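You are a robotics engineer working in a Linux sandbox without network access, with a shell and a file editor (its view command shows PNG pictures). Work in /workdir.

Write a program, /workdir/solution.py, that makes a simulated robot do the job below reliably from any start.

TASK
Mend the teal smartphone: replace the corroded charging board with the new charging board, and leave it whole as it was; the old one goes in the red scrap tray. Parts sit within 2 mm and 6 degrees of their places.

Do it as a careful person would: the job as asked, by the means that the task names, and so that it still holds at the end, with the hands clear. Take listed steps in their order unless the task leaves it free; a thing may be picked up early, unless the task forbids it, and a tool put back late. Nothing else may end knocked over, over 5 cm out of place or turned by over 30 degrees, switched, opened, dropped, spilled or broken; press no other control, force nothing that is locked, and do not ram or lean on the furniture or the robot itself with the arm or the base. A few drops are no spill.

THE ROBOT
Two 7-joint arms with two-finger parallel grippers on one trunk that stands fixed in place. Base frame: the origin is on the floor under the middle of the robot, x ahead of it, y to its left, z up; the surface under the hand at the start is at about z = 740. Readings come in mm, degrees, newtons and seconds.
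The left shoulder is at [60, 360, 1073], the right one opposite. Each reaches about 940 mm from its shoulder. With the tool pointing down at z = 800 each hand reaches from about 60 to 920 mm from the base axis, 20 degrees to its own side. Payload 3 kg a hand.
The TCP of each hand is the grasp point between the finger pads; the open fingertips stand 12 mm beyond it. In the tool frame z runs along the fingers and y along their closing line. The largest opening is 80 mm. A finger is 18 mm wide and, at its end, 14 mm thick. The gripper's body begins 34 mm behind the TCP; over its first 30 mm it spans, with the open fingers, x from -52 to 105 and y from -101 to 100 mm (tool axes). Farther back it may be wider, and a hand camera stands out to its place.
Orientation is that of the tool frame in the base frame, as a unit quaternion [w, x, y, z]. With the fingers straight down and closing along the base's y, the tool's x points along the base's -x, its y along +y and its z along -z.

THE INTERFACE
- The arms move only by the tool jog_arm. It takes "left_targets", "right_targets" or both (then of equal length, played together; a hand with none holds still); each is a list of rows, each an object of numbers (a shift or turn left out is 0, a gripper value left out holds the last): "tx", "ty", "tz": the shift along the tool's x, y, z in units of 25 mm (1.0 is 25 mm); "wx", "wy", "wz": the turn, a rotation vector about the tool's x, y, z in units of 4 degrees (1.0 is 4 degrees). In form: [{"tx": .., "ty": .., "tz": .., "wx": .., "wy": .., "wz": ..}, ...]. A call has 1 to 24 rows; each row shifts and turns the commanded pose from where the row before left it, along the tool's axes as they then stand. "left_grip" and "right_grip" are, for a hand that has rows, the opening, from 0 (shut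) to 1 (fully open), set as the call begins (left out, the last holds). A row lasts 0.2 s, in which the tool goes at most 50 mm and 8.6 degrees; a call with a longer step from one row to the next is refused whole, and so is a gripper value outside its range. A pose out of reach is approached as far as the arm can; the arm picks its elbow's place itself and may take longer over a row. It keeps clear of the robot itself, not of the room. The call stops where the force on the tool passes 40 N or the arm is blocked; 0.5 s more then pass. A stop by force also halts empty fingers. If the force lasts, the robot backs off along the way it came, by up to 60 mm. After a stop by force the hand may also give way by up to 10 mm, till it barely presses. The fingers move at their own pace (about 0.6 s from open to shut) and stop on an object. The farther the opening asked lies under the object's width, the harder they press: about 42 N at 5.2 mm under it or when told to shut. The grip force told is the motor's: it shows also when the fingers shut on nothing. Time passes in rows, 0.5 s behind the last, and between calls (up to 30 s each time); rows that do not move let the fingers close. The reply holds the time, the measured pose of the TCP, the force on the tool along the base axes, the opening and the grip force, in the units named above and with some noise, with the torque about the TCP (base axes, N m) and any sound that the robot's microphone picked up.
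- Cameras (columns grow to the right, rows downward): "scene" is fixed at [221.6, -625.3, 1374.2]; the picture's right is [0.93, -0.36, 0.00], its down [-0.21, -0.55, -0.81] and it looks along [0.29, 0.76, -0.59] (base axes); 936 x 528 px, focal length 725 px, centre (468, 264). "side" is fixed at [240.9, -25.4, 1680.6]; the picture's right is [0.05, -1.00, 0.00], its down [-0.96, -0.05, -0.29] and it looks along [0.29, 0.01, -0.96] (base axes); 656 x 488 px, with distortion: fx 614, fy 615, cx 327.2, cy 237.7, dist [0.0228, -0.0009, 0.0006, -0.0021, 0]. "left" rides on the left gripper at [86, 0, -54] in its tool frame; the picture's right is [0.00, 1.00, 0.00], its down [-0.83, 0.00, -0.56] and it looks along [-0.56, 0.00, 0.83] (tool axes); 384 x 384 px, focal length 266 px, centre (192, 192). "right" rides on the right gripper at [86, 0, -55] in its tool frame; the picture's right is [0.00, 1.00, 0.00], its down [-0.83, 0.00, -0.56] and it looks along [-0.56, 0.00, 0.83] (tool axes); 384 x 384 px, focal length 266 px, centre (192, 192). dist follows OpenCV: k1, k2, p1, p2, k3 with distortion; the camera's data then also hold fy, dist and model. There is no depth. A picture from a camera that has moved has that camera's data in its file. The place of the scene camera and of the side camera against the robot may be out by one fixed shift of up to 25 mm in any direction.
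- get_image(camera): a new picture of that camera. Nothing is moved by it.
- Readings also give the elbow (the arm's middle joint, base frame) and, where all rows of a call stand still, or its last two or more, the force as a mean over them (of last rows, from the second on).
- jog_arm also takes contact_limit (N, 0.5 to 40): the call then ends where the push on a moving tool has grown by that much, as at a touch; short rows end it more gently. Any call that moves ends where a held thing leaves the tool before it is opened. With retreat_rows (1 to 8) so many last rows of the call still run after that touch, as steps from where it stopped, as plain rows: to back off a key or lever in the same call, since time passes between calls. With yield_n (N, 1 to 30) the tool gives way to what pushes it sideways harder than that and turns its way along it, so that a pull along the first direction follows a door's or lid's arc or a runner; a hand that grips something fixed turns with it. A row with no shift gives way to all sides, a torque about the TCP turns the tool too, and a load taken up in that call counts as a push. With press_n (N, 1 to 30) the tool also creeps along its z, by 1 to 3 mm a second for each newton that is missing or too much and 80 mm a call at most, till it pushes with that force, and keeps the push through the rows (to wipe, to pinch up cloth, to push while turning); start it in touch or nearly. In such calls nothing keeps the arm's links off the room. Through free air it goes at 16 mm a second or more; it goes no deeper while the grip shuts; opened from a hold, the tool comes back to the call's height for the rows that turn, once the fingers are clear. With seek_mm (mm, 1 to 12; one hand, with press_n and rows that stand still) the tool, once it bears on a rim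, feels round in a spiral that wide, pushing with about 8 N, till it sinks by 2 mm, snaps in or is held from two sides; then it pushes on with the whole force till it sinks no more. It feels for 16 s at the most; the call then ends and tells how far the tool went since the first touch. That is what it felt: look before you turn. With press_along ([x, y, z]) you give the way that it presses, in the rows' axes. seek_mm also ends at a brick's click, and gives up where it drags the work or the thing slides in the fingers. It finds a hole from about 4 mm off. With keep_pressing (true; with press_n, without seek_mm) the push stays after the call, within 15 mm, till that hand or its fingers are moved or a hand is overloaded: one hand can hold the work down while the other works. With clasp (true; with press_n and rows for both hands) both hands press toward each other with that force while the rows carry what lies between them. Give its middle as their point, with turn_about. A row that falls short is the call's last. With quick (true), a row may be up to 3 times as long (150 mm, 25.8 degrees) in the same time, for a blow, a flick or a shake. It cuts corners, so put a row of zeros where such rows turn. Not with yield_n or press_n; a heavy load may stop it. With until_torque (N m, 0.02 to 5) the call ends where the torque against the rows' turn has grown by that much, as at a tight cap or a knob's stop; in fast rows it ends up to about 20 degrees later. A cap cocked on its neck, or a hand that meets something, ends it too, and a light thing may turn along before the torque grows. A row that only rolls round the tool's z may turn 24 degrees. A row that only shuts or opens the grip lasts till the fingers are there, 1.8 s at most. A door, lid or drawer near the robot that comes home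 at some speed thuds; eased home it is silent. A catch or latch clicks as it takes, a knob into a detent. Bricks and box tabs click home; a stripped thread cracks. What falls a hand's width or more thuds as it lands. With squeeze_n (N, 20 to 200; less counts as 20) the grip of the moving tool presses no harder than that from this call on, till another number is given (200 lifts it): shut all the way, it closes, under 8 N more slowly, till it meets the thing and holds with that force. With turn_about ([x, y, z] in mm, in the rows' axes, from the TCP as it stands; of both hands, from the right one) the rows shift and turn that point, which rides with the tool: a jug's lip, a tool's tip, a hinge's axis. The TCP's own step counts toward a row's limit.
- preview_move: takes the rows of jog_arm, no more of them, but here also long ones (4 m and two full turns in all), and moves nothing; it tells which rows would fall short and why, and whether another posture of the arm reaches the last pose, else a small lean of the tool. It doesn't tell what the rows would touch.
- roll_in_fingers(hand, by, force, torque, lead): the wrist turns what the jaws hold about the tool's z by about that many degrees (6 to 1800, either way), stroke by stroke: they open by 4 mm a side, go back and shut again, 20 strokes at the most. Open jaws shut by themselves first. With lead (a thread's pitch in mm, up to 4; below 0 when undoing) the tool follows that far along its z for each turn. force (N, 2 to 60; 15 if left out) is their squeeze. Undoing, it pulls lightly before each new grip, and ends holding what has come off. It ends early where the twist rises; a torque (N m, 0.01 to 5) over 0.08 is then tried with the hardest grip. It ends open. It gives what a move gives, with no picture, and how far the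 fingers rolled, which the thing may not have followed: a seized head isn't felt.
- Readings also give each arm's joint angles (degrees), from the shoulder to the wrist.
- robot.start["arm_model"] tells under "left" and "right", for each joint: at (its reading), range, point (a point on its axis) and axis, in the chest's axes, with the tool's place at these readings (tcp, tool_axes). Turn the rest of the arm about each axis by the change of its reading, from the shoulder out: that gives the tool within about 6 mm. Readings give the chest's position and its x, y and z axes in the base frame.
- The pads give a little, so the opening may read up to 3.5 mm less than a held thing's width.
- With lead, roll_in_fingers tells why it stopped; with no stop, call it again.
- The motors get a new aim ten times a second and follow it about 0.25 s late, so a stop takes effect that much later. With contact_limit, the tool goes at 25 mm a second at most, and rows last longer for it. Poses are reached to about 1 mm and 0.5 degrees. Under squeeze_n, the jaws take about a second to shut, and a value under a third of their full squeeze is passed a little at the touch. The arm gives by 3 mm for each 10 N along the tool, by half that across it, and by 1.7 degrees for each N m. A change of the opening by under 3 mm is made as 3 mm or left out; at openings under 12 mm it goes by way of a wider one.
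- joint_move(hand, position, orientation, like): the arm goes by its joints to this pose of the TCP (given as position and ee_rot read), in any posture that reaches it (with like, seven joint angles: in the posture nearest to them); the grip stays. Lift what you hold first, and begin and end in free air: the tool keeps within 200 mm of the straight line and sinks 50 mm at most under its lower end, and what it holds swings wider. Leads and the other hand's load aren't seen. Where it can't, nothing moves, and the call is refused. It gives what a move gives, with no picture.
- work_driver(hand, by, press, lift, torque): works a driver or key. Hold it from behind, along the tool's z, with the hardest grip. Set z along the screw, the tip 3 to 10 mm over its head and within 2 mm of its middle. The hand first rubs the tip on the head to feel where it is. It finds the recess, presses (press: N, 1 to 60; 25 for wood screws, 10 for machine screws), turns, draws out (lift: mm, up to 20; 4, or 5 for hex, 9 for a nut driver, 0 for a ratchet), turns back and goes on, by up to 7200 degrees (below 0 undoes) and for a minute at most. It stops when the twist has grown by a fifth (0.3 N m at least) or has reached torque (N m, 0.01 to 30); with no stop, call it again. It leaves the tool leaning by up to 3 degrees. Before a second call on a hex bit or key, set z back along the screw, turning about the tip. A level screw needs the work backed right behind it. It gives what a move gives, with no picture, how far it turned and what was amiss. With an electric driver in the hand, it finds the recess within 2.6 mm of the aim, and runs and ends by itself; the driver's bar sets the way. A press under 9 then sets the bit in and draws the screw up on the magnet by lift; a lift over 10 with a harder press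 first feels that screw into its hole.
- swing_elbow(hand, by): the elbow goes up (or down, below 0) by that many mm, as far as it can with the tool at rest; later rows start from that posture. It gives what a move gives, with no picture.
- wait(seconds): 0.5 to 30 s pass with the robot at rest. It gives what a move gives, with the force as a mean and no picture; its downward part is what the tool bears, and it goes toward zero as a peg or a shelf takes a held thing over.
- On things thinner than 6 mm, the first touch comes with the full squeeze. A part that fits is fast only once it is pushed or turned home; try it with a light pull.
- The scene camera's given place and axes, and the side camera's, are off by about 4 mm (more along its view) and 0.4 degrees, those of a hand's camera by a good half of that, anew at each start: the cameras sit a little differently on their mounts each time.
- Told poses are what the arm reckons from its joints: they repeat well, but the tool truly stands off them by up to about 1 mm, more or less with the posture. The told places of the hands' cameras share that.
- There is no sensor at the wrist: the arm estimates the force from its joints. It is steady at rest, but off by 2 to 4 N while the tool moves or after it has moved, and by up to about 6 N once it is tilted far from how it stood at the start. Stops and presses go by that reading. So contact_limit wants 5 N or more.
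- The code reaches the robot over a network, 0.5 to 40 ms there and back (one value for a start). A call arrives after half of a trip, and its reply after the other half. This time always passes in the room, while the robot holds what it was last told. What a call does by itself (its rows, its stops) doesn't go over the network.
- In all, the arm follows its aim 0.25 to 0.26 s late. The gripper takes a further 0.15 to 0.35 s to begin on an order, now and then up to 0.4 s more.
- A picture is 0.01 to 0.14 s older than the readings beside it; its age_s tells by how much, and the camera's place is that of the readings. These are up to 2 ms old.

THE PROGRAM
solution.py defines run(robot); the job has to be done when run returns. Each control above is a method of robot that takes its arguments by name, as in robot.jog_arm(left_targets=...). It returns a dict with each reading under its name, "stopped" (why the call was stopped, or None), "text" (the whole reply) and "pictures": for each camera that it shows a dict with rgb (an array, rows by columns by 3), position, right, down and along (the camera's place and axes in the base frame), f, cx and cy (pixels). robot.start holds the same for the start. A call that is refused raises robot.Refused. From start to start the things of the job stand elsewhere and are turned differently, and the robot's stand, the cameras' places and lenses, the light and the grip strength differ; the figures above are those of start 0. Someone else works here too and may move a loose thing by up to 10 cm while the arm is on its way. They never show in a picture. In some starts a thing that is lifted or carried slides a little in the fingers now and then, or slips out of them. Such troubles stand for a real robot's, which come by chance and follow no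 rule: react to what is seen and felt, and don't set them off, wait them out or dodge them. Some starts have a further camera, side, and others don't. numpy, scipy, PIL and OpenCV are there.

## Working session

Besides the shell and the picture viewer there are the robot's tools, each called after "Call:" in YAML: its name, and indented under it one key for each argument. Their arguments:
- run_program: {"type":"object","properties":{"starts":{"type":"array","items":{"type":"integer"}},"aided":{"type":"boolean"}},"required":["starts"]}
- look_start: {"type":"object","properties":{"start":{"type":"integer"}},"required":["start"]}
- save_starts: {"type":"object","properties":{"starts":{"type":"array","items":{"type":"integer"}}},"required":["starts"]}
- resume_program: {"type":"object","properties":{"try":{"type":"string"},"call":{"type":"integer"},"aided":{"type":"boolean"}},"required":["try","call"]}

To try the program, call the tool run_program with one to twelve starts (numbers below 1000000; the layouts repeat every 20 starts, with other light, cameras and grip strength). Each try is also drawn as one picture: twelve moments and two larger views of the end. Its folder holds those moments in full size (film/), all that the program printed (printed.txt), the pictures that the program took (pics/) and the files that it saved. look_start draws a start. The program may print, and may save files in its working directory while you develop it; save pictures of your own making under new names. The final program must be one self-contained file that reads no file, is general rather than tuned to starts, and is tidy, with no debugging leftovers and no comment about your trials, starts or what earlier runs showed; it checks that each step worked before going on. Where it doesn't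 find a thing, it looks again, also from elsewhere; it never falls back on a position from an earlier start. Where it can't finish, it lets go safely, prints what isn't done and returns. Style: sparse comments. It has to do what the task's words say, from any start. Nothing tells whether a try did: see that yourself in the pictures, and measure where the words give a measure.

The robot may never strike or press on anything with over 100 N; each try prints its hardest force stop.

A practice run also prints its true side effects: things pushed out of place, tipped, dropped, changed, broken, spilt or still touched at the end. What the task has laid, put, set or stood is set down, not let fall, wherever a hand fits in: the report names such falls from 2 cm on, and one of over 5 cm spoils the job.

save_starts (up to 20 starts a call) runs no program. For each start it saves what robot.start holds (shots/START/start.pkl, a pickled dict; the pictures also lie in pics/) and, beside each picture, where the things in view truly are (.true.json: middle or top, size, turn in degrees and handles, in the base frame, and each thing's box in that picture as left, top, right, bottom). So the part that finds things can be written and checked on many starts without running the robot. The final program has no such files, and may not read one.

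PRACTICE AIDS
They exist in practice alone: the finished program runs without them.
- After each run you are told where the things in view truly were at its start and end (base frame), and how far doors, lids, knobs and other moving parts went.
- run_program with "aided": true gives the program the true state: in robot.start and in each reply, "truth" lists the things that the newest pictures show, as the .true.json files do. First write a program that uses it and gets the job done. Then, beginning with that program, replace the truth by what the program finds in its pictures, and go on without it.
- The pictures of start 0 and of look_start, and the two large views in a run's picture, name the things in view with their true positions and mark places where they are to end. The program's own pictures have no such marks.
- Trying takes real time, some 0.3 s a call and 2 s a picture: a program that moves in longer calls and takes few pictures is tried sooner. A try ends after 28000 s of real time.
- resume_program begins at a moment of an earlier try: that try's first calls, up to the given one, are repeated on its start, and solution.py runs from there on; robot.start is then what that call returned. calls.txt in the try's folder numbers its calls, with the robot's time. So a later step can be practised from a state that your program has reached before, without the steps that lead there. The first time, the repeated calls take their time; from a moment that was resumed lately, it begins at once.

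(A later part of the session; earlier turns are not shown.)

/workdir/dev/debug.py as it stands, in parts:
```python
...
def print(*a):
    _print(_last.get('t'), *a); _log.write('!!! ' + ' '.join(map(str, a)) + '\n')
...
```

Call:
run_program:
  starts: [43,45,52,53,54,55,56,57,58,59,41,42]

```text
start 43: the program ran to its end; ended at 352 s after 363 calls; force stops 0; side effects: none; picture: runs/034_start43/film.png
truly, at the start (base frame, mm): new charging board middle [580.0, -45.0, 755.0], turned -90.0 degrees; teal housing middle [630.0, 90.0, 768.0], turned -90.0 degrees; mend scrap top [601.0, -140.0, 750.0], turned -109.0 degrees; red scrap tray middle [601.0, -140.0, 756.0], turned -109.0 degrees; clamped smartphone middle [630.0, 90.0, 758.0], turned -90.0 degrees; cream job board middle [600.0, 90.0, 759.0], turned -90.0 degrees; smartphone leaflet middle [886.0, 156.0, 873.0], turned -91.0 degrees
truly, at the end (base frame, mm): new charging board middle [580.0, 90.0, 767.0], turned -90.0 degrees; teal housing middle [630.0, 90.0, 768.0], turned -90.0 degrees; corroded charging board middle [601.0, -141.0, 752.0], turned -90.0 degrees; mend scrap top [601.0, -140.0, 750.0], turned -109.0 degrees
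INJECT corroded board f=0.32
114.4 slipped; trying again
INJECT housing f=0.37
304.2 slipped; trying again
343.8 The phone is mended.
sounds ['pop', 'pop', 'snap', 'snap']

start 45: the program ran to its end; ended at 437 s after 411 calls; force stops 0; side effects: none; picture: runs/034_start45/film.png
truly, at the start (base frame, mm): new charging board middle [580.0, 5.0, 755.0], turned -90.0 degrees; teal housing middle [630.0, 140.0, 768.0], turned -90.0 degrees; mend scrap top [646.0, -34.0, 750.0], turned 98.0 degrees; clamped smartphone middle [630.0, 140.0, 758.0], turned -90.0 degrees; red scrap tray middle [646.0, -34.0, 756.0], turned 98.0 degrees; cream job board middle [600.0, 140.0, 759.0], turned -90.0 degrees; smartphone leaflet middle [885.0, 190.0, 873.0], turned -88.0 degrees
truly, at the end (base frame, mm): new charging board middle [580.0, 140.0, 767.0], turned -90.0 degrees; teal housing middle [630.0, 140.0, 768.0], turned -90.0 degrees; corroded charging board middle [658.0, -35.0, 752.0], turned -90.0 degrees; mend scrap top [657.0, -35.0, 750.0], turned 98.0 degrees
INJECT corroded board f=0.43
103.7 slipped; trying again
INJECT battery f=0.39
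259.9 slipped; trying again
INJECT housing f=0.28
324.5 slipped; trying again
360.3 the housing slipped out; trying again
429.4 The phone is mended.
sounds ['pop', 'pop', 'snap', 'snap']

start 52: the program ran to its end; ended at 567 s after 444 calls; force stops 0; side effects: none; picture: runs/034_start52/film.png
truly, at the start (base frame, mm): new charging board middle [530.0, 5.0, 755.0], turned -90.0 degrees; teal housing middle [580.0, 140.0, 768.0], turned -90.0 degrees; mend scrap top [614.0, 10.0, 750.0], turned -32.0 degrees; clamped smartphone middle [580.0, 140.0, 758.0], turned -90.0 degrees; cream job board middle [550.0, 140.0, 759.0], turned -90.0 degrees; red scrap tray middle [614.0, 10.0, 756.0], turned -32.0 degrees; smartphone leaflet middle [847.0, 186.0, 873.0], turned -94.0 degrees
truly, at the end (base frame, mm): new charging board middle [530.0, 141.0, 767.0], turned -90.0 degrees; teal housing middle [580.0, 140.0, 768.0], turned -90.0 degrees; corroded charging board middle [624.0, 8.0, 752.0], turned -88.0 degrees; mend scrap top [622.0, 11.0, 750.0], turned -30.0 degrees
INJECT corroded board f=0.17
103.9 slipped; trying again
252.2 the corroded board is not to be seen; trying again
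INJECT new board f=0.77
401.8 slipped; trying again
560.4 The phone is mended.
sounds ['pop', 'pop', 'snap', 'snap']

start 53: the program ran to its end; ended at 383 s after 398 calls; force stops 0; side effects: none; picture: runs/034_start53/film.png
truly, at the start (base frame, mm): new charging board middle [630.0, 55.0, 755.0], turned -90.0 degrees; teal housing middle [680.0, 190.0, 768.0], turned -90.0 degrees; mend scrap top [705.0, -55.0, 750.0], turned -90.0 degrees; red scrap tray middle [705.0, -55.0, 756.0], turned -90.0 degrees; cream job board middle [650.0, 190.0, 759.0], turned -90.0 degrees; clamped smartphone middle [680.0, 190.0, 758.0], turned -90.0 degrees
truly, at the end (base frame, mm): new charging board middle [630.0, 190.0, 767.0], turned -90.0 degrees; teal housing middle [680.0, 190.0, 768.0], turned -90.0 degrees; corroded charging board middle [705.0, -55.0, 752.0], turned -90.0 degrees; mend scrap top [705.0, -55.0, 750.0], turned -90.0 degrees
INJECT housing f=0.66
250.5 slipped; trying again
294.7 the housing needs a better grip; trying again
375.9 The phone is mended.
sounds ['pop', 'pop', 'snap', 'snap']

start 54: the program ran to its end; ended at 641 s after 666 calls; force stops 1, the hardest at 40 N; side effects: none; picture: runs/034_start54/film.png
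truly, at the start (base frame, mm): new charging board middle [630.0, -95.0, 755.0], turned -90.0 degrees; teal housing middle [680.0, 40.0, 768.0], turned -90.0 degrees; mend scrap top [714.0, -120.0, 750.0], turned -76.0 degrees; cream job board middle [650.0, 40.0, 759.0], turned -90.0 degrees; clamped smartphone middle [680.0, 40.0, 758.0], turned -90.0 degrees; red scrap tray middle [714.0, -120.0, 756.0], turned -76.0 degrees
truly, at the end (base frame, mm): new charging board middle [630.0, 40.0, 767.0], turned -90.0 degrees; teal housing middle [680.0, 40.0, 768.0], turned -90.0 degrees; corroded charging board middle [715.0, -119.0, 752.0], turned -87.0 degrees; mend scrap top [714.0, -120.0, 750.0], turned -76.0 degrees
INJECT corroded board f=0.38
114.8 slipped; trying again
INJECT new board f=0.43
196.2 slipped; trying again
INJECT battery f=0.58
308.9 slipped; trying again
507.2 the battery does not go into its guides; trying again
529.6 the fingers missed the battery; trying again
633.9 The phone is mended.
sounds ['pop', 'pop', 'snap', 'snap']

start 55: the program ran to its end; ended at 425 s after 408 calls; force stops 0; side effects: none; picture: runs/034_start55/film.png
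truly, at the start (base frame, mm): new charging board middle [580.0, 55.0, 755.0], turned -90.0 degrees; teal housing middle [630.0, 190.0, 768.0], turned -90.0 degrees; mend scrap top [655.0, -55.0, 750.0], turned -90.0 degrees; red scrap tray middle [655.0, -55.0, 756.0], turned -90.0 degrees; clamped smartphone middle [630.0, 190.0, 758.0], turned -90.0 degrees; cream job board middle [600.0, 190.0, 759.0], turned -90.0 degrees; smartphone leaflet middle [888.0, 244.0, 873.0], turned -86.0 degrees
truly, at the end (base frame, mm): new charging board middle [579.0, 190.0, 767.0], turned -90.0 degrees; teal housing middle [630.0, 190.0, 768.0], turned -90.0 degrees; corroded charging board middle [656.0, -55.0, 752.0], turned -90.0 degrees; mend scrap top [655.0, -55.0, 750.0], turned -90.0 degrees; cream job board middle [600.0, 190.0, 759.0], turned -90.0 degrees
INJECT housing f=0.19
43.5 slipped; trying again
INJECT battery f=0.77
95.1 slipped; trying again
INJECT new board f=0.53
209.6 slipped; trying again
INJECT housing f=0.56
348.1 slipped; trying again
415.4 The phone is mended.
sounds ['pop', 'pop', 'snap', 'snap']

start 56: the program ran to its end; ended at 493 s after 486 calls; force stops 1, the hardest at 40 N; side effects: none; picture: runs/034_start56/film.png
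truly, at the start (base frame, mm): new charging board middle [530.0, 5.0, 755.0], turned -90.0 degrees; teal housing middle [580.0, 140.0, 768.0], turned -90.0 degrees; mend scrap top [605.0, -105.0, 750.0], turned -90.0 degrees; red scrap tray middle [605.0, -105.0, 756.0], turned -90.0 degrees; clamped smartphone middle [580.0, 140.0, 758.0], turned -90.0 degrees; cream job board middle [550.0, 140.0, 759.0], turned -90.0 degrees; smartphone leaflet middle [845.0, 188.0, 873.0], turned -91.0 degrees
truly, at the end (base frame, mm): new charging board middle [530.0, 139.0, 767.0], turned -90.0 degrees; teal housing middle [580.0, 140.0, 768.0], turned -90.0 degrees; corroded charging board middle [606.0, -105.0, 752.0], turned -90.0 degrees; mend scrap top [605.0, -105.0, 750.0], turned -90.0 degrees
INJECT housing f=0.67
42.6 slipped; trying again
INJECT battery f=0.72
69.6 slipped; trying again
155.3 the corroded board slipped out; trying again
435.9 the housing needs a better grip; trying again
485.9 The phone is mended.
sounds ['pop', 'pop', 'snap', 'snap']

start 57: the program ran to its end; ended at 558 s after 504 calls; force stops 1, the hardest at 40 N; side effects: none; picture: runs/034_start57/film.png
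truly, at the start (base frame, mm): new charging board middle [530.0, 55.0, 755.0], turned -90.0 degrees; teal housing middle [580.0, 190.0, 768.0], turned -90.0 degrees; mend scrap top [605.0, -55.0, 750.0], turned -90.0 degrees; clamped smartphone middle [580.0, 190.0, 758.0], turned -90.0 degrees; cream job board middle [550.0, 190.0, 759.0], turned -90.0 degrees; red scrap tray middle [605.0, -55.0, 756.0], turned -90.0 degrees
truly, at the end (base frame, mm): new charging board middle [530.0, 189.0, 767.0], turned -90.0 degrees; teal housing middle [580.0, 190.0, 768.0], turned -90.0 degrees; corroded charging board middle [604.0, -56.0, 752.0], turned -90.0 degrees; mend scrap top [605.0, -55.0, 750.0], turned -90.0 degrees; cream job board middle [550.0, 190.0, 759.0], turned -90.0 degrees; clamped smartphone middle [580.0, 190.0, 758.0], turned -90.0 degrees
INJECT housing f=0.69
44.8 slipped; trying again
INJECT battery f=0.41
71.7 slipped; trying again
INJECT corroded board f=0.44
156.3 slipped; trying again
INJECT new board f=0.63
270.3 slipped; trying again
INJECT battery f=0.17
377.8 slipped; trying again
INJECT housing f=0.56
445.5 slipped; trying again
504.0 the housing needs a better grip; trying again
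551.1 The phone is mended.
sounds ['pop', 'pop', 'snap', 'snap']

start 58: the program ran to its end; ended at 533 s after 542 calls; force stops 0; side effects: none; picture: runs/034_start58/film.png
truly, at the start (base frame, mm): new charging board middle [580.0, -95.0, 755.0], turned -90.0 degrees; teal housing middle [630.0, 40.0, 768.0], turned -90.0 degrees; mend scrap top [667.0, -109.0, 750.0], turned -147.0 degrees; red scrap tray middle [667.0, -109.0, 756.0], turned -147.0 degrees; clamped smartphone middle [630.0, 40.0, 758.0], turned -90.0 degrees; cream job board middle [600.0, 40.0, 759.0], turned -90.0 degrees
truly, at the end (base frame, mm): new charging board middle [580.0, 40.0, 767.0], turned -90.0 degrees; teal housing middle [630.0, 40.0, 768.0], turned -90.0 degrees; corroded charging board middle [677.0, -115.0, 752.0], turned -92.0 degrees; mend scrap top [675.0, -114.0, 750.0], turned -149.0 degrees
INJECT housing f=0.69
34.3 slipped; trying again
INJECT battery f=0.39
58.2 slipped; trying again
INJECT corroded board f=0.59
146.2 slipped; trying again
472.9 the housing needs a better grip; trying again
526.0 The phone is mended.
sounds ['pop', 'pop', 'snap', 'snap']

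start 59: the program ran to its end; ended at 428 s after 399 calls; force stops 0; side effects: none; picture: runs/034_start59/film.png
truly, at the start (base frame, mm): new charging board middle [480.0, -45.0, 755.0], turned -90.0 degrees; teal housing middle [530.0, 90.0, 768.0], turned -90.0 degrees; mend scrap top [563.0, -84.0, 750.0], turned 111.0 degrees; red scrap tray middle [563.0, -84.0, 756.0], turned 111.0 degrees; clamped smartphone middle [530.0, 90.0, 758.0], turned -90.0 degrees; cream job board middle [500.0, 90.0, 759.0], turned -90.0 degrees; smartphone leaflet middle [807.0, 91.0, 873.0], turned -84.0 degrees
truly, at the end (base frame, mm): new charging board middle [480.0, 90.0, 767.0], turned -90.0 degrees; teal housing middle [530.0, 90.0, 768.0], turned -90.0 degrees; corroded charging board middle [563.0, -84.0, 752.0], turned -90.0 degrees; mend scrap top [563.0, -84.0, 750.0], turned 111.0 degrees
INJECT housing f=0.28
34.6 slipped; trying again
73.3 the housing slipped out; trying again
INJECT battery f=0.54
116.8 slipped; trying again
INJECT new board f=0.36
238.2 slipped; trying again
INJECT battery f=0.17
337.1 slipped; trying again
420.6 The phone is mended.
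sounds ['pop', 'pop', 'snap', 'snap']

start 41: the program ran to its end; ended at 437 s after 430 calls; force stops 0; side effects: none; picture: runs/034_start41/film.png
truly, at the start (base frame, mm): new charging board middle [480.0, -45.0, 755.0], turned -90.0 degrees; teal housing middle [530.0, 90.0, 768.0], turned -90.0 degrees; mend scrap top [557.0, -50.0, 750.0], turned -5.0 degrees; clamped smartphone middle [530.0, 90.0, 758.0], turned -90.0 degrees; cream job board middle [500.0, 90.0, 759.0], turned -90.0 degrees; smartphone leaflet middle [807.0, 103.0, 873.0], turned -95.0 degrees; red scrap tray middle [557.0, -50.0, 756.0], turned -5.0 degrees
truly, at the end (base frame, mm): new charging board middle [480.0, 90.0, 767.0], turned -90.0 degrees; teal housing middle [530.0, 90.0, 768.0], turned -90.0 degrees; corroded charging board middle [543.0, -50.0, 752.0], turned -87.0 degrees; mend scrap top [571.0, -53.0, 750.0], turned -2.0 degrees
INJECT housing f=0.21
34.2 slipped; trying again
INJECT battery f=0.49
81.2 slipped; trying again
INJECT battery f=0.25
297.9 slipped; trying again
INJECT housing f=0.78
381.9 slipped; trying again
430.1 The phone is mended.
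sounds ['pop', 'pop', 'snap', 'snap']

start 42: the program ran to its end; ended at 386 s after 366 calls; force stops 0; side effects: none; picture: runs/034_start42/film.png
truly, at the start (base frame, mm): new charging board middle [430.0, 5.0, 755.0], turned -90.0 degrees; teal housing middle [480.0, 140.0, 768.0], turned -90.0 degrees; mend scrap top [505.0, -105.0, 750.0], turned -90.0 degrees; clamped smartphone middle [480.0, 140.0, 758.0], turned -90.0 degrees; cream job board middle [450.0, 140.0, 759.0], turned -90.0 degrees; red scrap tray middle [505.0, -105.0, 756.0], turned -90.0 degrees; smartphone leaflet middle [735.0, 37.0, 873.0], turned -88.0 degrees
truly, at the end (base frame, mm): new charging board middle [430.0, 140.0, 767.0], turned -90.0 degrees; teal housing middle [480.0, 140.0, 768.0], turned -90.0 degrees; corroded charging board middle [506.0, -104.0, 752.0], turned -90.0 degrees; mend scrap top [505.0, -105.0, 750.0], turned -90.0 degrees; clamped smartphone middle [480.0, 140.0, 758.0], turned -90.0 degrees; cream job board middle [450.0, 140.0, 759.0], turned -90.0 degrees
INJECT housing f=0.49
42.4 slipped; trying again
INJECT housing f=0.65
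270.3 slipped; trying again
317.0 the housing needs a better grip; trying again
377.6 The phone is mended.
sounds ['pop', 'pop', 'snap', 'snap']
```

```bash
cd /workdir; for s in 54 56 57; do echo == $s; grep -B3 -A2 "passed its" runs/034_start$s/log.txt | cut -c1-190; done; echo; grep -n -E "INJECT|!!!" runs/034_start54/log.txt runs/034_start52/log.txt | cut -c1-160
```

```text
== 54
524.5 #537 reach_for battery (670.7,39.4,765.4 y0.3 t0.0) -> [(541.5,-22.0,744.4 y0.2 t0.0) (541.5,-22.0,757.8 y0.2 t0.0) span46 open58 plain=True clear=True] 
527.3 #540 settle (541.5,-22.0,765.8 y0.2 t0.0) 0.60 -> None err=[-0.14  0.55  2.16 -0.    0.11  0.05]
528.6 #541 lower 757.76 0.60 [ 0.  0. -1.] -> 0.54 F=0.3
529.6    [] stopped=stopped in row 1 (right hand): the force on the tool passed its limit at 40 N (the readings are from after the stop); the commanded pose is now the measured one z=757.6 F
529.6 #542 grip 0 200 -> None w=48.4 z=757.6
!!! the fingers missed the battery; trying again
== 56
      pic70 fit phone [(578.7,136.3,744.5 y-0.5 t0.0) 0.76] d=[-0.05 -0.23 -0.16 -0.   -0.   -0.01]
326.0 #316 align new board (0.1,-0.0,13.6 y-90.0 t0.7) [0 0.60] -> 777.08 
327.8 #317 lower 776.08 -> 2.52 F=6.3
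328.6    [] stopped=stopped in row 1 (left hand): the force on the tool passed its limit at 40 N (the readings are from after the stop); the commanded pose is now the measured one z=778.8 F=
      pic71 fit phone [(578.9,137.1,745.0 y-0.3 t0.1) 0.86] d=[ 0.16  0.78  0.5  -0.    0.06  0.29]
      pic71 fit new board [(528.5,137.4,764.1 y-0.2 t0.1) 0.84] d=[ 0.23  0.03  0.09 -0.07  0.01  0.01]
== 57
193.3 #169 locate corroded board (604.5,-55.6,745.9 y0.2 t0.0) -> (562.9,81.0,746.0 y0.1 t0.0) 
198.7 #172 grip 0 -> None w=0.0 z=769.2
200.6 #173 lower 759.52 -> 2.48 F=4.6
203.3    [] stopped=stopped in row 10 (left hand): the force on the tool passed its limit at 40 N (the readings are from after the stop); the commanded pose is now the measured one z=757.8 F
206.5 #176 shove corroded board (562.9,81.0,746.0 y0.1 t0.0) [12.    0.01  0.  ] None -> None 
      pic51 find corroded board [(567.2,80.3,746.0 y-0.3 t0.3) 0.95]

runs/034_start54/log.txt:82:INJECT corroded board f=0.38 at (665.2,-30.3,792.7 y90.3 t0.2)
runs/034_start54/log.txt:83:!!! slipped; trying again
runs/034_start54/log.txt:147:INJECT new board f=0.43 at (629.7,-27.1,790.5 y90.2 t0.1)
runs/034_start54/log.txt:148:!!! slipped; trying again
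runs/034_start54/log.txt:238:INJECT battery f=0.58 at (626.0,59.6,791.8 y0.1 t0.3)
runs/034_start54/log.txt:239:!!! slipped; trying again
runs/034_start54/log.txt:324:!!! the battery does not go into its guides; trying again
runs/034_start54/log.txt:349:!!! the fingers missed the battery; trying again
runs/034_start54/log.txt:427:!!! The phone is mended.
runs/034_start52/log.txt:81:INJECT corroded board f=0.17 at (549.3,110.5,792.1 y-90.2 t0.1)
runs/034_start52/log.txt:82:!!! slipped; trying again
runs/034_start52/log.txt:190:!!! the corroded board is not to be seen; trying again
runs/034_start52/log.txt:295:INJECT new board f=0.77 at (528.6,120.4,791.5 y-90.0 t0.1)
runs/034_start52/log.txt:296:!!! slipped; trying again
runs/034_start52/log.txt:428:!!! The phone is mended.
```

```bash
cd /workdir; sed -n 238,372p runs/034_start54/log.txt | grep -v "settle\| measure " | cut -c1-170
```

```text
INJECT battery f=0.58 at (626.0,59.6,791.8 y0.1 t0.3)
!!! slipped; trying again
311.0 #287 recover  -> None 
      pic61 find scrap tray [(714.1,-121.0,743.8 y-75.3 t0.0) 0.88]
312.7 #289 locate scrap tray -> (714.1,-121.0,743.8 y-75.3 t0.0) 
      pic62 find phone [(680.3,39.4,745.2 y-179.7 t0.0) 0.81]
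314.4 #291 locate phone -> (680.3,39.4,745.2 y0.3 t0.0) 
      pic63 find battery [(588.0,63.8,738.5 y-94.6 t0.9) 0.44]
      pic63 fit battery [(594.4,63.5,735.7 y-94.4 t6.0) 0.61] d=[ 6.4  -0.32 -2.86  1.2   4.9   0.15]
      lean score 0.99
      pic64 find battery [(600.9,68.1,752.5 y-7.0 t1.0) 0.41]
      pic64 fit battery [(593.5,69.4,755.5 y-5.7 t23.8) 0.98] d=[ -7.35   1.4    2.95  -2.61 -23.63   1.46]
      lean score 0.98
319.0 #295 locate battery (671.3,39.4,765.2 y0.3 t0.0) -> (593.5,69.4,755.5 y-5.7 t23.8) 
320.7 #297 free_spot battery [] -> (540.6,-21.2,745.2 y0.3 t0.0) 
      pic66 find battery [(595.9,69.8,761.0 y-9.3 t0.7) 0.44]
      pic66 fit battery [(595.7,69.7,761.2 y-9.5 t4.5) 0.56] d=[-0.23 -0.1   0.21 -3.83  0.02 -0.28]
      lean score 0.98
322.5 #299 locate battery (671.3,39.4,765.2 y0.3 t0.0) -> (593.2,69.1,755.5 y-5.6 t23.2) 
322.5 #299 reach_for battery (671.3,39.4,765.2 y0.3 t0.0) -> [(593.2,69.1,755.5 y-5.6 t23.2) (587.9,69.8,767.8 y-5.6 t23.2) span46 open58 plain=True clear=True] 
332.1 #307 lower 767.79 0.60 [ 0.39 -0.05 -0.92] -> 0.31 F=1.1
333.8 #308 grip 0 200 -> None w=44.9 z=767.9
336.5 #310 pick battery (671.3,39.4,765.2 y0.3 t0.0) -> True 
      pic67 fit battery [(541.8,-21.8,757.7 y0.1 t0.8) 0.93] d=[ 0.78 -0.02  0.29  0.94  0.5  -0.12]
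339.5 #313 grip_on battery -> (-0.8,-0.0,13.1 y0.1 t1.1) off=[-0.78 -0.03 -0.29 -0.94  0.49  0.11]
      pic68 fit phone [(681.0,39.4,744.4 y0.3 t0.1) 0.66] d=[ 0.68 -0.03 -0.81 -0.01  0.08  0.02]
      pic69 fit phone [(680.7,39.1,744.5 y0.2 t0.1) 0.67] d=[-0.25 -0.31  0.07  0.    0.06 -0.07]
      pic70 fit phone [(681.5,39.2,744.4 y0.3 t0.1) 0.63] d=[ 0.81  0.08 -0.05 -0.01  0.14  0.06]
      pic71 fit phone [(681.3,39.6,744.2 y0.3 t0.1) 0.64] d=[-0.23  0.47 -0.22 -0.01  0.11  0.01]
386.4 #378 align battery (-0.8,-0.0,13.1 y0.1 t1.1) [0 0] -> 778.18 
389.2 #380 lower 777.18 -> 1.82 F=6.2
      pic72 fit battery [(543.0,-21.7,756.4 y0.2 t0.8) 0.93] d=[ 0.83 -0.03  0.24  0.86  0.47 -0.08]
394.9 #385 grip_on battery -> (-0.8,-0.0,13.2 y0.1 t1.0) off=[-0.83 -0.03 -0.24 -0.86  0.47  0.08]
      pic73 fit phone [(681.1,39.4,744.3 y0.3 t0.1) 0.63] d=[-0.17 -0.3   0.1  -0.01  0.14  0.02]
      pic74 fit phone [(681.5,39.5,744.4 y0.2 t0.1) 0.62] d=[ 0.36  0.12  0.12 -0.03  0.09 -0.11]
      pic75 fit phone [(681.5,39.5,744.2 y0.3 t0.1) 0.61] d=[ 0.03  0.07 -0.23 -0.01  0.11  0.08]
      pic76 fit phone [(681.5,39.5,744.2 y0.2 t0.1) 0.61] d=[ 0.03 -0.03  0.03 -0.    0.12 -0.04]
433.0 #438 align battery (-0.8,-0.0,13.2 y0.1 t1.0) [0 0] -> 778.24 
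434.5 #439 lower 777.24 -> 2.26 F=2.7
      pic77 fit battery [(542.9,-22.0,757.1 y0.1 t0.6) 0.94] d=[ 0.75 -0.    0.28  0.77  0.43 -0.04]
439.8 #444 grip_on battery -> (-0.8,-0.0,13.1 y0.0 t0.9) off=[-0.75 -0.01 -0.28 -0.77  0.43  0.05]
      pic78 fit phone [(681.3,39.5,744.4 y0.3 t0.1) 0.64] d=[-0.24 -0.02  0.18 -0.01  0.1   0.01]
      pic79 fit phone [(681.2,39.6,744.5 y0.3 t0.1) 0.64] d=[-0.11  0.14  0.08 -0.01  0.09  0.02]
447.7 #454 align battery (-0.8,-0.0,13.1 y0.0 t0.9) [0.60 0] -> 778.09 
450.2 #456 lower 777.09 -> 2.11 F=5.7
      pic80 fit battery [(542.4,-22.0,756.4 y0.1 t0.5) 0.93] d=[ 0.78 -0.01  0.22  0.81  0.36 -0.06]
455.8 #461 grip_on battery -> (-0.8,-0.0,13.2 y0.1 t0.9) off=[-0.79 -0.01 -0.22 -0.81  0.36  0.06]
      pic81 fit phone [(681.0,39.5,744.4 y0.2 t0.1) 0.63] d=[-0.14 -0.16 -0.07 -0.02  0.09 -0.06]
      pic82 fit phone [(681.5,39.5,744.2 y0.3 t0.1) 0.62] d=[ 0.46  0.06 -0.18 -0.02  0.13  0.09]
462.2 #469 align battery (-0.8,-0.0,13.2 y0.1 t0.9) [-0.60 0] -> 778.13 
463.8 #470 lower 777.13 -> 2.47 F=5.0
      pic83 fit battery [(542.3,-21.5,756.7 y0.2 t0.5) 0.94] d=[ 0.7  -0.    0.26  0.75  0.39 -0.  ]
469.1 #475 grip_on battery -> (-0.7,-0.0,13.1 y0.0 t0.8) off=[-0.7  -0.01 -0.26 -0.75  0.39  0.01]
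      pic84 fit phone [(681.2,39.2,744.3 y0.3 t0.1) 0.65] d=[-0.29 -0.32  0.06 -0.    0.1  -0.02]
      pic85 fit phone [(681.4,39.3,744.2 y0.2 t0.1) 0.63] d=[ 0.17  0.13 -0.08 -0.02  0.13 -0.05]
      pic86 fit phone [(680.7,39.6,744.3 y0.2 t0.0) 0.66] d=[-0.64  0.27  0.03 -0.02  0.04  0.02]
      pic87 fit phone [(681.2,39.5,744.3 y0.2 t0.1) 0.63] d=[ 0.49 -0.06 -0.   -0.    0.1  -0.  ]
488.3 #502 align battery (-0.7,-0.0,13.1 y0.0 t0.8) [0 0.60] -> 778.10 
489.8 #503 lower 777.10 -> 2.40 F=5.4
      pic88 fit battery [(542.0,-22.2,755.2 y0.2 t0.6) 0.94] d=[ 0.82 -0.04  0.18  0.8   0.37 -0.  ]
495.2 #508 grip_on battery -> (-0.8,-0.0,13.2 y0.0 t0.9) off=[-0.82 -0.04 -0.17 -0.8   0.36  0.  ]
      pic89 fit phone [(681.2,39.5,744.3 y0.3 t0.1) 0.63] d=[-0.01 -0.09 -0.   -0.02  0.11  0.01]
      pic90 fit phone [(681.6,39.4,744.1 y0.3 t0.1) 0.63] d=[ 0.35 -0.02 -0.11 -0.01  0.11  0.  ]
504.5 #520 align battery (-0.8,-0.0,13.2 y0.0 t0.9) [0 -0.60] -> 778.38 
506.1 #521 lower 777.38 -> 2.52 F=4.6
!!! the battery does not go into its guides; trying again
513.4 #526 lower 758.62 0.60 -> -0.22 F=-0.2
515.7 #528 lay battery (540.6,-21.2,745.2 y0.3 t0.0) -> None 
515.7 #528 recover  -> None 
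      pic91 find scrap tray [(713.9,-120.5,744.0 y-75.2 t0.0) 0.88]
519.2 #531 locate scrap tray -> (713.9,-120.5,744.0 y-75.2 t0.0) 
      pic92 find phone [(679.7,39.4,745.4 y-179.7 t0.1) 0.90]
521.1 #533 locate phone -> (679.7,39.4,745.4 y0.3 t0.0) 
      pic93 find battery [(541.5,-22.1,744.3 y0.1 t0.6) 0.99]
      pic93 fit battery [(541.5,-22.1,744.4 y0.0 t0.8) 0.99] d=[-0.09  0.01  0.11 -0.11  0.15 -0.04]
      pic93 fit battery [(541.5,-22.1,744.4 y0.1 t0.2) 0.98] d=[-0.09  0.01 -0.98  0.    0.16  0.03]
522.8 #535 locate battery (670.7,39.4,765.4 y0.3 t0.0) -> (541.5,-22.1,744.4 y0.1 t0.0) 
      pic94 find battery [(541.6,-22.0,744.2 y0.2 t0.4) 1.00]
      pic94 fit battery [(541.6,-22.0,744.3 y0.2 t0.5) 1.00] d=[-0.04  0.01  0.05 -0.05  0.08 -0.01]
      pic94 fit battery [(541.5,-22.0,744.4 y0.2 t0.1) 0.99] d=[-0.13  0.01 -1.02  0.01  0.14 -0.  ]
524.5 #537 locate battery (670.7,39.4,765.4 y0.3 t0.0) -> (541.5,-22.0,744.4 y0.2 t0.0) 
524.5 #537 reach_for battery (670.7,39.4,765.4 y0.3 t0.0) -> [(541.5,-22.0,744.4 y0.2 t0.0) (541.5,-22.0,757.8 y0.2 t0.0) span46 open58 plain=True clear=True] 
528.6 #541 lower 757.76 0.60 [ 0.  0. -1.] -> 0.54 F=0.3
529.6    [] stopped=stopped in row 1 (right hand): the force on the tool passed its limit at 40 N (the readings are from after the stop); the commanded pose is now the me
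529.6 #542 grip 0 200 -> None w=48.4 z=757.6
!!! the fingers missed the battery; trying again
531.8 #544 recover  -> None 
      pic95 find scrap tray [(714.1,-121.0,743.7 y-75.2 t0.0) 0.87]
533.7 #546 locate scrap tray -> (714.1,-121.0,743.7 y-75.2 t0.0) 
      pic96 find phone [(679.6,39.4,744.9 y-179.7 t0.0) 0.91]
535.3 #548 locate phone -> (679.6,39.4,744.9 y0.3 t0.0) 
      pic97 find battery [(541.4,-23.7,744.2 y-0.0 t0.5) 1.00]
      pic97 fit battery [(541.4,-23.7,744.3 y-0.0 t0.7) 1.00] d=[-0.04  0.01  0.05 -0.08  0.08 -0.02]
      pic97 fit battery [(541.4,-23.7,744.2 y0.0 t0.1) 0.99] d=[-0.02  0.   -0.69 -0.01  0.14  0.05]
537.2 #550 locate battery (670.6,39.4,764.9 y0.3 t0.0) -> (541.4,-23.7,744.2 y0.0 t0.0) 
      pic98 find battery [(541.3,-23.6,744.2 y0.1 t0.5) 1.00]
      pic98 fit battery [(541.2,-23.6,744.3 y0.0 t0.6) 1.00] d=[-0.05  0.01  0.07 -0.09  0.1  -0.03]
      pic98 fit battery [(541.3,-23.6,744.2 y0.1 t0.1) 0.99] d=[ 0.   -0.   -0.69 -0.01  0.14  0.05]
538.2 #552 locate battery (670.6,39.4,764.9 y0.3 t0.0) -> (541.3,-23.6,744.2 y0.1 t0.0) 
538.2 #552 reach_for battery (670.6,39.4,764.9 y0.3 t0.0) -> [(541.3,-23.6,744.2 y0.1 t0.0) (541.3,-23.6,757.6 y0.1 t0.0) span46 open58 plain=True clear=True] 
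541.8 #555 lower 757.63 0.60 [ 0.  0. -1.] -> -0.13 F=0.5
543.4 #556 grip 0 200 -> None w=44.9 z=757.6
545.0 #557 pick battery (670.6,39.4,764.9 y0.3 t0.0) -> True 
      pic99 fit battery [(541.5,-23.8,755.3 y0.2 t0.0) 0.92] d=[ 0.06 -0.06  0.37  0.16  0.04  0.16]
```

```bash
cd /workdir; grep -n "align\|lower\|grip_on\|install\|!!!" runs/034_start56/log.txt | awk -F: '$1>150' | cut -c1-170 | head -50
```

```text
157:182.7 #155 lower 759.58 -> 3.42 F=1.1
161:188.3 #161 lower 760.90 0.30 [ 0.  0. -1.] -> -0.30 F=0.1
165:197.5 #168 lower 764.30 0.60 -> -0.30 F=1.6
186:219.2 #185 lower 766.19 -> 3.01 F=5.5
190:225.0 #191 lower 767.10 0.30 [ 0.  0. -1.] -> 0.20 F=-0.1
194:228.3 #194 grip_on new board -> (0.4,-0.0,13.4 y-90.1 t0.8) off=[ 0.38 -0.01 -0.47  0.82 -0.03 -0.09]
198:235.8 #204 align new board (0.4,-0.0,13.4 y-90.1 t0.8) [0 0] -> 777.43 
201:238.6 #206 lower 776.43 -> 7.57 F=1.0
203:243.3 #211 grip_on new board -> (0.1,-0.0,13.6 y-90.0 t0.8) off=[ 0.1  -0.01 -0.28  0.8  -0.19 -0.01]
209:263.5 #239 align new board (0.1,-0.0,13.6 y-90.0 t0.8) [0 0] -> 777.71 
212:265.9 #241 lower 776.71 -> 7.29 F=1.4
214:270.6 #246 grip_on new board -> (0.2,-0.0,13.5 y-90.0 t0.8) off=[ 0.22 -0.01 -0.36  0.82 -0.14 -0.01]
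220:287.9 #270 align new board (0.2,-0.0,13.5 y-90.0 t0.8) [0.60 0] -> 777.46 
223:290.1 #272 lower 776.46 -> 7.44 F=2.0
225:294.9 #277 grip_on new board -> (0.1,-0.0,13.6 y-90.0 t0.9) off=[ 0.12 -0.01 -0.3   0.87 -0.23  0.02]
231:312.1 #301 align new board (0.1,-0.0,13.6 y-90.0 t0.9) [-0.60 0] -> 777.16 
234:314.9 #303 lower 776.16 -> 7.54 F=1.3
236:319.6 #308 grip_on new board -> (0.1,-0.0,13.6 y-90.0 t0.7) off=[ 0.12 -0.   -0.31  0.73 -0.12  0.  ]
240:326.0 #316 align new board (0.1,-0.0,13.6 y-90.0 t0.7) [0 0.60] -> 777.08 
241:327.8 #317 lower 776.08 -> 2.52 F=6.3
246:330.8 #321 install new board -> None 
259:339.4 #329 lower 759.67 0.60 [ 0.  0. -1.] -> 0.23 F=1.4
263:342.7 #332 grip_on speaker -> (-1.8,-0.0,14.4 y-0.1 t3.1) off=[-1.78 -0.    1.09  0.12 -3.07 -0.07]
267:351.3 #344 align speaker (-1.8,-0.0,14.4 y-0.1 t3.1) [0 0] -> 779.62 
268:353.1 #345 lower 778.62 -> 1.78 F=4.8
271:361.3 #351 install speaker -> None 
284:369.3 #361 lower 759.48 0.60 [ 0.  0. -1.] -> -0.08 F=1.2
288:372.6 #364 grip_on battery -> (-1.3,-0.0,13.5 y-0.2 t0.2) off=[-1.31 -0.03  0.13  0.14 -0.16 -0.15]
296:399.6 #402 align battery (-1.3,-0.0,13.5 y-0.2 t0.2) [0 0] -> 780.02 
297:401.2 #403 lower 779.02 -> 0.68 F=1.6
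301:405.0 #407 install battery -> None 
314:416.8 #417 lower 759.90 0.50 -> -0.00 F=1.1
327:432.7 #433 lower 761.03 0.60 [ 0.  0. -1.] -> 0.07 F=0.8
330:!!! the housing needs a better grip; trying again
331:442.4 #439 lower 760.40 0.60 -> 0.50 F=2.5
352:459.3 #457 lower 761.90 0.60 [ 0.  0. -1.] -> 0.10 F=0.7
356:462.3 #460 grip_on housing -> (-1.0,-0.0,15.0 y-0.2 t0.3) off=[-0.95 -0.    1.02 -0.14 -0.22 -0.23]
360:468.1 #468 align housing (-1.0,-0.0,15.0 y-0.2 t0.3) [0 0] -> 779.41 
361:470.8 #470 lower 778.41 -> 1.89 F=6.4
364:480.6 #477 install housing -> None 
373:!!! The phone is mended.
```

```bash
cd /workdir; python3 - <<'E'
import glob,re,collections
d=collections.defaultdict(list)
for f in sorted(glob.glob('runs/03[1-4]_start*/log.txt')):
    cur=None;seq=collections.defaultdict(list)
    for l in open(f):
        m=re.search(r' align (new board|speaker|battery|housing)',l)
        if m: cur=m.group(1); continue
        m=re.search(r' lower \S+ -> (\S+) F=(\S+)',l)
        if m and cur: seq[cur].append(round(float(m.group(1))-1,1)); cur=None
    for k,v in seq.items(): d[k].append((f[5:16],v))
for k,v in d.items():
    print(k,len(v)); print('  single:',sorted(x[0] for _,x in v if len(x)==1)); print('  multi:',[(n,x) for n,x in v if len(x)>1])
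E
grep -h "not in its seat" runs/03*_start*/log.txt | sort | uniq -c
```

```text
new board 32
  single: [-0.7, -0.7, -0.6, -0.6, -0.4, -0.3, -0.3, -0.3, -0.3, -0.3, -0.3, -0.3, -0.3, -0.3, -0.3, -0.2, -0.2, -0.2, -0.1, -0.1, -0.1, -0.1, -0.1, -0.0, -0.0, 0.0, 0.1, 0.1, 0.2, 0.3, 0.4]
  multi: [('034_start56', [6.6, 6.3, 6.4, 6.5, 1.5])]
speaker 32
  single: [0.0, 0.0, 0.1, 0.2, 0.2, 0.2, 0.2, 0.2, 0.3, 0.3, 0.3, 0.3, 0.4, 0.4, 0.4, 0.4, 0.4, 0.5, 0.5, 0.5, 0.6, 0.6, 0.6, 0.7, 0.7, 0.8, 0.8, 0.8, 1.1, 1.2]
  multi: [('033_start66', [4.3, 0.9]), ('033_start70', [3.0, 0.6])]
battery 32
  single: [-0.9, -0.8, -0.7, -0.7, -0.6, -0.6, -0.6, -0.6, -0.5, -0.5, -0.5, -0.5, -0.5, -0.4, -0.4, -0.3, -0.3, -0.3, -0.3, -0.3, -0.2, -0.2, -0.2, -0.2, -0.2, -0.1]
  multi: [('031_start47', [1.1, -0.4]), ('033_start63', [0.6, -0.8]), ('033_start64', [1.4, -0.4]), ('034_start41', [0.8, 0.6, -0.5]), ('034_start54', [0.8, 1.3, 1.1, 1.5, 1.4, 1.5, 1.4, -0.7]), ('034_start58', [1.6, 1.7, 1.3, 2.5, 1.1, -0.2])]
housing 32
  single: [0.2, 0.3, 0.3, 0.3, 0.3, 0.4, 0.4, 0.5, 0.5, 0.5, 0.6, 0.6, 0.6, 0.7, 0.7, 0.7, 0.7, 0.7, 0.8, 0.8, 0.8, 0.9, 0.9, 0.9, 0.9, 1.0, 1.0, 1.0, 1.1, 1.1, 1.9]
  multi: [('033_start68', [2.8, 0.9])]
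```

```bash
cd /workdir; sed -n 372,400p runs/034_start54/log.txt | grep -v " measure " | cut -c1-170; echo; awk '/install speaker/{f=1} /install battery/{print; exit} f' runs/034_start58/log.txt | grep -v " measure \|find\|locate" | cut -c1-170
```

```text
      pic99 fit battery [(541.5,-23.8,755.3 y0.2 t0.0) 0.92] d=[ 0.06 -0.06  0.37  0.16  0.04  0.16]
545.0 #558 grip_on battery -> (-0.1,-0.1,13.0 y-0.2 t0.2) off=[-0.06 -0.06 -0.37 -0.16  0.04 -0.15]
      pic100 fit phone [(679.6,39.5,744.5 y0.3 t0.1) 0.75] d=[-0.04  0.13 -0.38 -0.01 -0.13  0.07]
554.4 #569 settle (671.5,39.7,784.4 y0.3 t0.1) 0.30 -> None err=[-0.24 -0.1   0.34  0.04  0.15  0.14]
      pic101 fit phone [(679.8,39.4,744.6 y0.3 t0.1) 0.71] d=[ 0.21 -0.12  0.06 -0.01 -0.13 -0.07]
554.4 #570 align battery (-0.1,-0.1,13.0 y-0.2 t0.2) [0 0] -> 778.00 
556.0 #571 lower 777.00 -> 2.40 F=2.8
      pic102 fit battery [(542.0,-23.8,756.6 y0.2 t0.0) 0.93] d=[ 0.08 -0.06  0.34  0.11  0.08  0.11]
561.3 #576 grip_on battery -> (-0.1,-0.1,13.1 y-0.1 t0.1) off=[-0.08 -0.06 -0.34 -0.11  0.08 -0.11]
      pic103 fit phone [(680.0,39.4,744.8 y0.3 t0.1) 0.74] d=[ 0.18  0.02  0.21 -0.02 -0.12  0.04]
572.2 #589 settle (671.4,39.8,784.4 y0.3 t0.1) 0.30 -> None err=[ 0.03 -0.39 -0.58  0.04  0.11  0.15]
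      pic104 fit phone [(679.8,39.6,744.8 y0.3 t0.2) 0.76] d=[-0.13  0.12 -0.05 -0.   -0.17 -0.01]
583.4 #605 settle (671.2,39.7,784.6 y0.2 t0.1) 0.30 -> None err=[-0.31 -0.17  0.35  0.06  0.12  0.13]
      pic105 fit phone [(680.0,39.3,744.6 y0.3 t0.1) 0.73] d=[ 0.14 -0.29 -0.13 -0.02 -0.13 -0.02]
594.4 #621 settle (671.3,39.5,784.4 y0.2 t0.1) 0.30 -> None err=[ 0.04 -0.32 -0.17  0.06  0.12  0.13]
      pic106 fit phone [(680.0,39.3,744.7 y0.3 t0.1) 0.72] d=[-0.01  0.03  0.08 -0.01 -0.13 -0.02]
594.4 #622 align battery (-0.1,-0.1,13.1 y-0.1 t0.1) [0 0] -> 778.21 
596.0 #623 lower 777.21 -> 0.29 F=2.0
      pic107 fit phone [(680.0,39.4,744.5 y0.3 t0.1) 0.80] d=[-0.01  0.11 -0.25  0.02 -0.13  0.03]
      pic107 fit battery [(670.7,39.5,764.4 y0.2 t0.0) 0.78] d=[-0.25  0.16 -0.02 -0.01 -0.02 -0.12]
599.3 #627 looks_seated battery -> True 
599.3 #627 install battery -> None 
      pic108 find housing [(661.1,151.8,744.5 y0.3 t0.4) 0.95]
      pic108 fit housing [(661.1,151.8,744.5 y0.3 t0.5) 0.95] d=[-0.01  0.   -0.    0.15 -0.02 -0.  ]
      pic108 fit housing [(661.1,151.8,744.6 y0.3 t0.1) 0.94] d=[ 0.02  0.01 -0.32  0.03 -0.09 -0.01]
600.5 #629 locate housing (680.0,39.4,762.5 y0.3 t0.0) -> (661.1,151.8,744.6 y0.3 t0.0) 
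      pic109 find housing [(661.3,151.3,744.7 y0.3 t0.4) 0.95]
      pic109 fit housing [(661.3,151.3,744.7 y0.3 t0.4) 0.95] d=[-0.02 -0.01 -0.    0.08 -0.03  0.02]

293.8 #276 install speaker -> None 
      pic62 fit battery [(650.4,207.8,746.5 y-0.3 t0.6) 1.00] d=[-0.04  0.01  0.05  0.03  0.08 -0.01]
      pic62 fit battery [(650.8,207.8,746.0 y-0.3 t0.1) 0.99] d=[ 0.29 -0.02  0.38  0.03  0.06 -0.05]
      pic63 fit battery [(650.8,208.5,746.1 y-0.3 t0.7) 1.00] d=[-0.05  0.    0.06  0.04  0.08  0.01]
      pic63 fit battery [(651.1,208.5,745.7 y-0.3 t0.1) 0.99] d=[ 0.27 -0.    0.09  0.02  0.1  -0.04]
296.2 #280 reach_for battery (622.1,40.2,765.9 y0.1 t0.0) -> [(651.1,208.5,745.7 y-0.3 t0.0) (651.1,208.5,759.1 y-0.3 t0.0) span46 open58 plain=True clear=True] 
298.9 #283 settle (651.1,208.5,767.1 y-0.3 t0.0) 0.60 -> None err=[-0.13 -0.28 -0.26 -0.23  0.    0.23]
300.6 #284 lower 759.14 0.60 [ 0.  0. -1.] -> -0.04 F=2.8
302.4 #285 grip 0 200 -> None w=45.0 z=759.2
304.0 #286 pick battery (622.1,40.2,765.9 y0.1 t0.0) -> True 
      pic64 fit battery [(651.4,208.2,758.5 y-0.3 t0.0) 0.99] d=[-0.08 -0.07 -0.16 -0.12  0.43  0.46]
304.0 #287 grip_on battery -> (0.1,-0.1,13.6 y-0.5 t0.4) off=[ 0.08 -0.07  0.16  0.13  0.43 -0.46]
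      pic65 fit phone [(630.6,40.4,746.2 y0.1 t0.1) 0.78] d=[-0.5   0.23  0.28  0.05  0.11 -0.04]
310.4 #294 settle (621.7,40.6,786.0 y-0.3 t0.4) 0.30 -> None err=[-0.06 -0.01  0.12  0.05  0.17  0.32]
      pic66 fit phone [(630.6,40.4,746.1 y0.1 t0.1) 0.76] d=[ 0.   -0.03 -0.05  0.04  0.11  0.01]
310.4 #295 align battery (0.1,-0.1,13.6 y-0.5 t0.4) [0 0] -> 779.36 
312.2 #296 lower 778.36 -> 2.64 F=8.8
      pic67 fit battery [(651.5,207.4,757.3 y-0.4 t0.4) 1.00] d=[-0.08 -0.08 -0.15 -0.04  0.53  0.42]
317.6 #301 grip_on battery -> (0.1,-0.1,13.5 y-0.4 t0.5) off=[ 0.08 -0.08  0.15  0.05  0.53 -0.42]
      pic68 fit phone [(630.8,40.2,746.0 y0.1 t0.1) 0.76] d=[ 0.18 -0.22 -0.13  0.03  0.09 -0.01]
327.0 #312 settle (621.9,40.4,785.8 y-0.2 t0.5) 0.30 -> None err=[ 0.1  -0.15  0.59  0.05  0.07  0.36]
      pic69 fit phone [(630.7,40.3,746.4 y0.1 t0.1) 0.77] d=[-0.1   0.14  0.43  0.05  0.08  0.01]
327.0 #313 align battery (0.1,-0.1,13.5 y-0.4 t0.5) [0 0] -> 779.60 
328.5 #314 lower 778.60 -> 2.70 F=7.1
      pic70 fit battery [(652.2,207.3,757.7 y0.1 t0.1) 1.00] d=[-0.09 -0.07 -0.14 -0.07  0.54  0.4 ]
334.0 #319 grip_on battery -> (0.1,-0.1,13.5 y-0.4 t0.5) off=[ 0.09 -0.07  0.14  0.07  0.54 -0.39]
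      pic71 fit phone [(630.7,40.2,746.1 y0.1 t0.1) 0.75] d=[ 0.08 -0.07 -0.31  0.04  0.07 -0.02]
340.5 #326 settle (622.5,40.4,786.3 y-0.2 t0.4) 0.30 -> None err=[-0.31  0.03 -0.18  0.02  0.17  0.27]
      pic72 fit phone [(630.7,40.1,746.0 y0.1 t0.1) 0.73] d=[-0.06 -0.09 -0.09  0.03  0.08  0.03]
340.5 #327 align battery (0.1,-0.1,13.5 y-0.4 t0.5) [0.60 0] -> 779.43 
342.2 #328 lower 778.43 -> 2.27 F=7.0
      pic73 fit battery [(652.1,207.7,757.8 y-0.2 t0.5) 1.00] d=[-0.07 -0.07 -0.16 -0.03  0.52  0.37]
347.9 #333 grip_on battery -> (0.1,-0.1,13.6 y-0.4 t0.5) off=[ 0.07 -0.07  0.16  0.03  0.52 -0.37]
      pic74 fit phone [(630.4,39.9,746.0 y0.1 t0.1) 0.72] d=[-0.23 -0.26 -0.08  0.01  0.1  -0.  ]
367.2 #358 settle (621.0,40.1,785.9 y-0.1 t0.5) 0.30 -> None err=[-0.41 -0.05  0.47  0.06 -0.15  0.22]
      pic75 fit phone [(630.7,40.2,746.4 y0.1 t0.1) 0.76] d=[0.29 0.34 0.47 0.04 0.05 0.02]
373.7 #368 settle (621.0,40.4,786.2 y-0.1 t0.5) 0.30 -> None err=[-0.15  0.21  0.4   0.05 -0.12  0.37]
      pic76 fit phone [(630.7,40.3,746.3 y0.1 t0.1) 0.77] d=[-0.04  0.08 -0.15  0.04  0.1  -0.01]
373.7 #369 align battery (0.1,-0.1,13.6 y-0.4 t0.5) [-0.60 0] -> 779.66 
375.3    [] stopped=stopped in row 5 (left hand): the force on the tool changed by as much as was asked; the commanded pose now lies on the row's line, as far along as th
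377.0    [] stopped=stopped in row 4 (left hand): the force on the tool changed by as much as was asked; the commanded pose now lies on the row's line, as far along as th
378.1 #372 lower 778.66 -> 3.54 F=6.6
      pic77 fit battery [(652.8,207.4,758.6 y-0.4 t3.6) 0.98] d=[-0.23 -0.03  0.11  0.17  3.52  0.18]
383.6 #377 grip_on battery -> (0.2,-0.0,13.3 y-0.2 t3.5) off=[ 0.23 -0.03 -0.11 -0.14  3.52 -0.16]
      pic78 fit phone [(630.6,40.3,746.3 y0.1 t0.1) 0.76] d=[-0.08 -0.04 -0.02  0.03  0.12  0.01]
398.6 #396 settle (621.2,41.1,785.8 y0.0 t3.4) 0.30 -> None err=[-0.33 -0.17  0.34 -0.29 -0.2   0.13]
      pic79 fit phone [(630.5,40.1,746.2 y0.1 t0.1) 0.74] d=[-0.16 -0.15 -0.05  0.    0.14  0.  ]
403.7 #404 settle (621.1,40.7,785.6 y0.0 t3.4) 0.30 -> None err=[-0.1   0.11 -0.02 -0.26 -0.19  0.13]
      pic80 fit phone [(631.0,40.4,746.2 y0.1 t0.1) 0.75] d=[ 0.52  0.26 -0.02  0.03  0.13 -0.02]
407.3 #410 settle (621.6,41.0,785.9 y0.0 t3.4) 0.30 -> None err=[ 0.21  0.27 -0.24 -0.29 -0.19  0.13]
      pic81 fit phone [(630.5,40.3,746.1 y0.1 t0.1) 0.74] d=[-0.45 -0.07 -0.1   0.05  0.11 -0.01]
416.8 #424 settle (621.0,41.0,786.0 y-0.0 t3.4) 0.30 -> None err=[-0.33 -0.01 -0.03 -0.29 -0.2   0.1 ]
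416.8 #424 align battery (0.2,-0.0,13.3 y-0.2 t3.5) [0 0.60] -> 779.47 
418.5 #425 lower 778.47 -> 2.13 F=6.1
      pic82 fit battery [(652.7,208.5,757.6 y-0.5 t3.5) 0.98] d=[-0.23 -0.04  0.11  0.16  3.52  0.15]
424.1 #430 grip_on battery -> (0.2,-0.0,13.3 y-0.1 t3.5) off=[ 0.23 -0.04 -0.11 -0.12  3.52 -0.13]
      pic83 fit phone [(630.6,40.3,746.4 y0.1 t0.1) 0.75] d=[ 0.1  -0.04  0.3   0.01  0.11  0.03]
432.1 #439 settle (621.2,39.5,785.9 y0.1 t3.5) 0.30 -> None err=[ 0.26  0.16 -0.33 -0.25 -0.07  0.08]
      pic84 fit phone [(630.8,40.4,746.1 y0.1 t0.1) 0.73] d=[ 0.22  0.16 -0.25  0.03  0.09  0.05]
437.1 #447 settle (621.2,39.7,785.9 y0.1 t3.5) 0.30 -> None err=[ 0.18  0.3   0.52 -0.24 -0.07  0.12]
      pic85 fit phone [(630.7,40.4,746.4 y0.1 t0.1) 0.76] d=[-0.17  0.01  0.22  0.03  0.09 -0.01]
440.7 #453 settle (621.2,39.8,785.8 y0.1 t3.5) 0.30 -> None err=[ 0.22  0.    0.35 -0.25 -0.08  0.11]
      pic86 fit phone [(630.7,40.3,746.3 y0.1 t0.1) 0.76] d=[ 0.06 -0.09 -0.06  0.05  0.1  -0.05]
440.7 #454 align battery (0.2,-0.0,13.3 y-0.1 t3.5) [0 -0.60] -> 779.29 
442.2 #455 lower 778.29 -> 0.81 F=4.0
      pic87 fit phone [(630.6,40.3,746.0 y0.1 t0.1) 0.71] d=[-0.18 -0.01 -0.28  0.04  0.08  0.01]
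      pic87 fit battery [(621.3,39.8,766.0 y-0.0 t0.0) 0.84] d=[-0.21 -0.46 -0.    0.01  0.03 -0.11]
445.5 #459 looks_seated battery -> True 
445.5 #459 install battery -> None 
```

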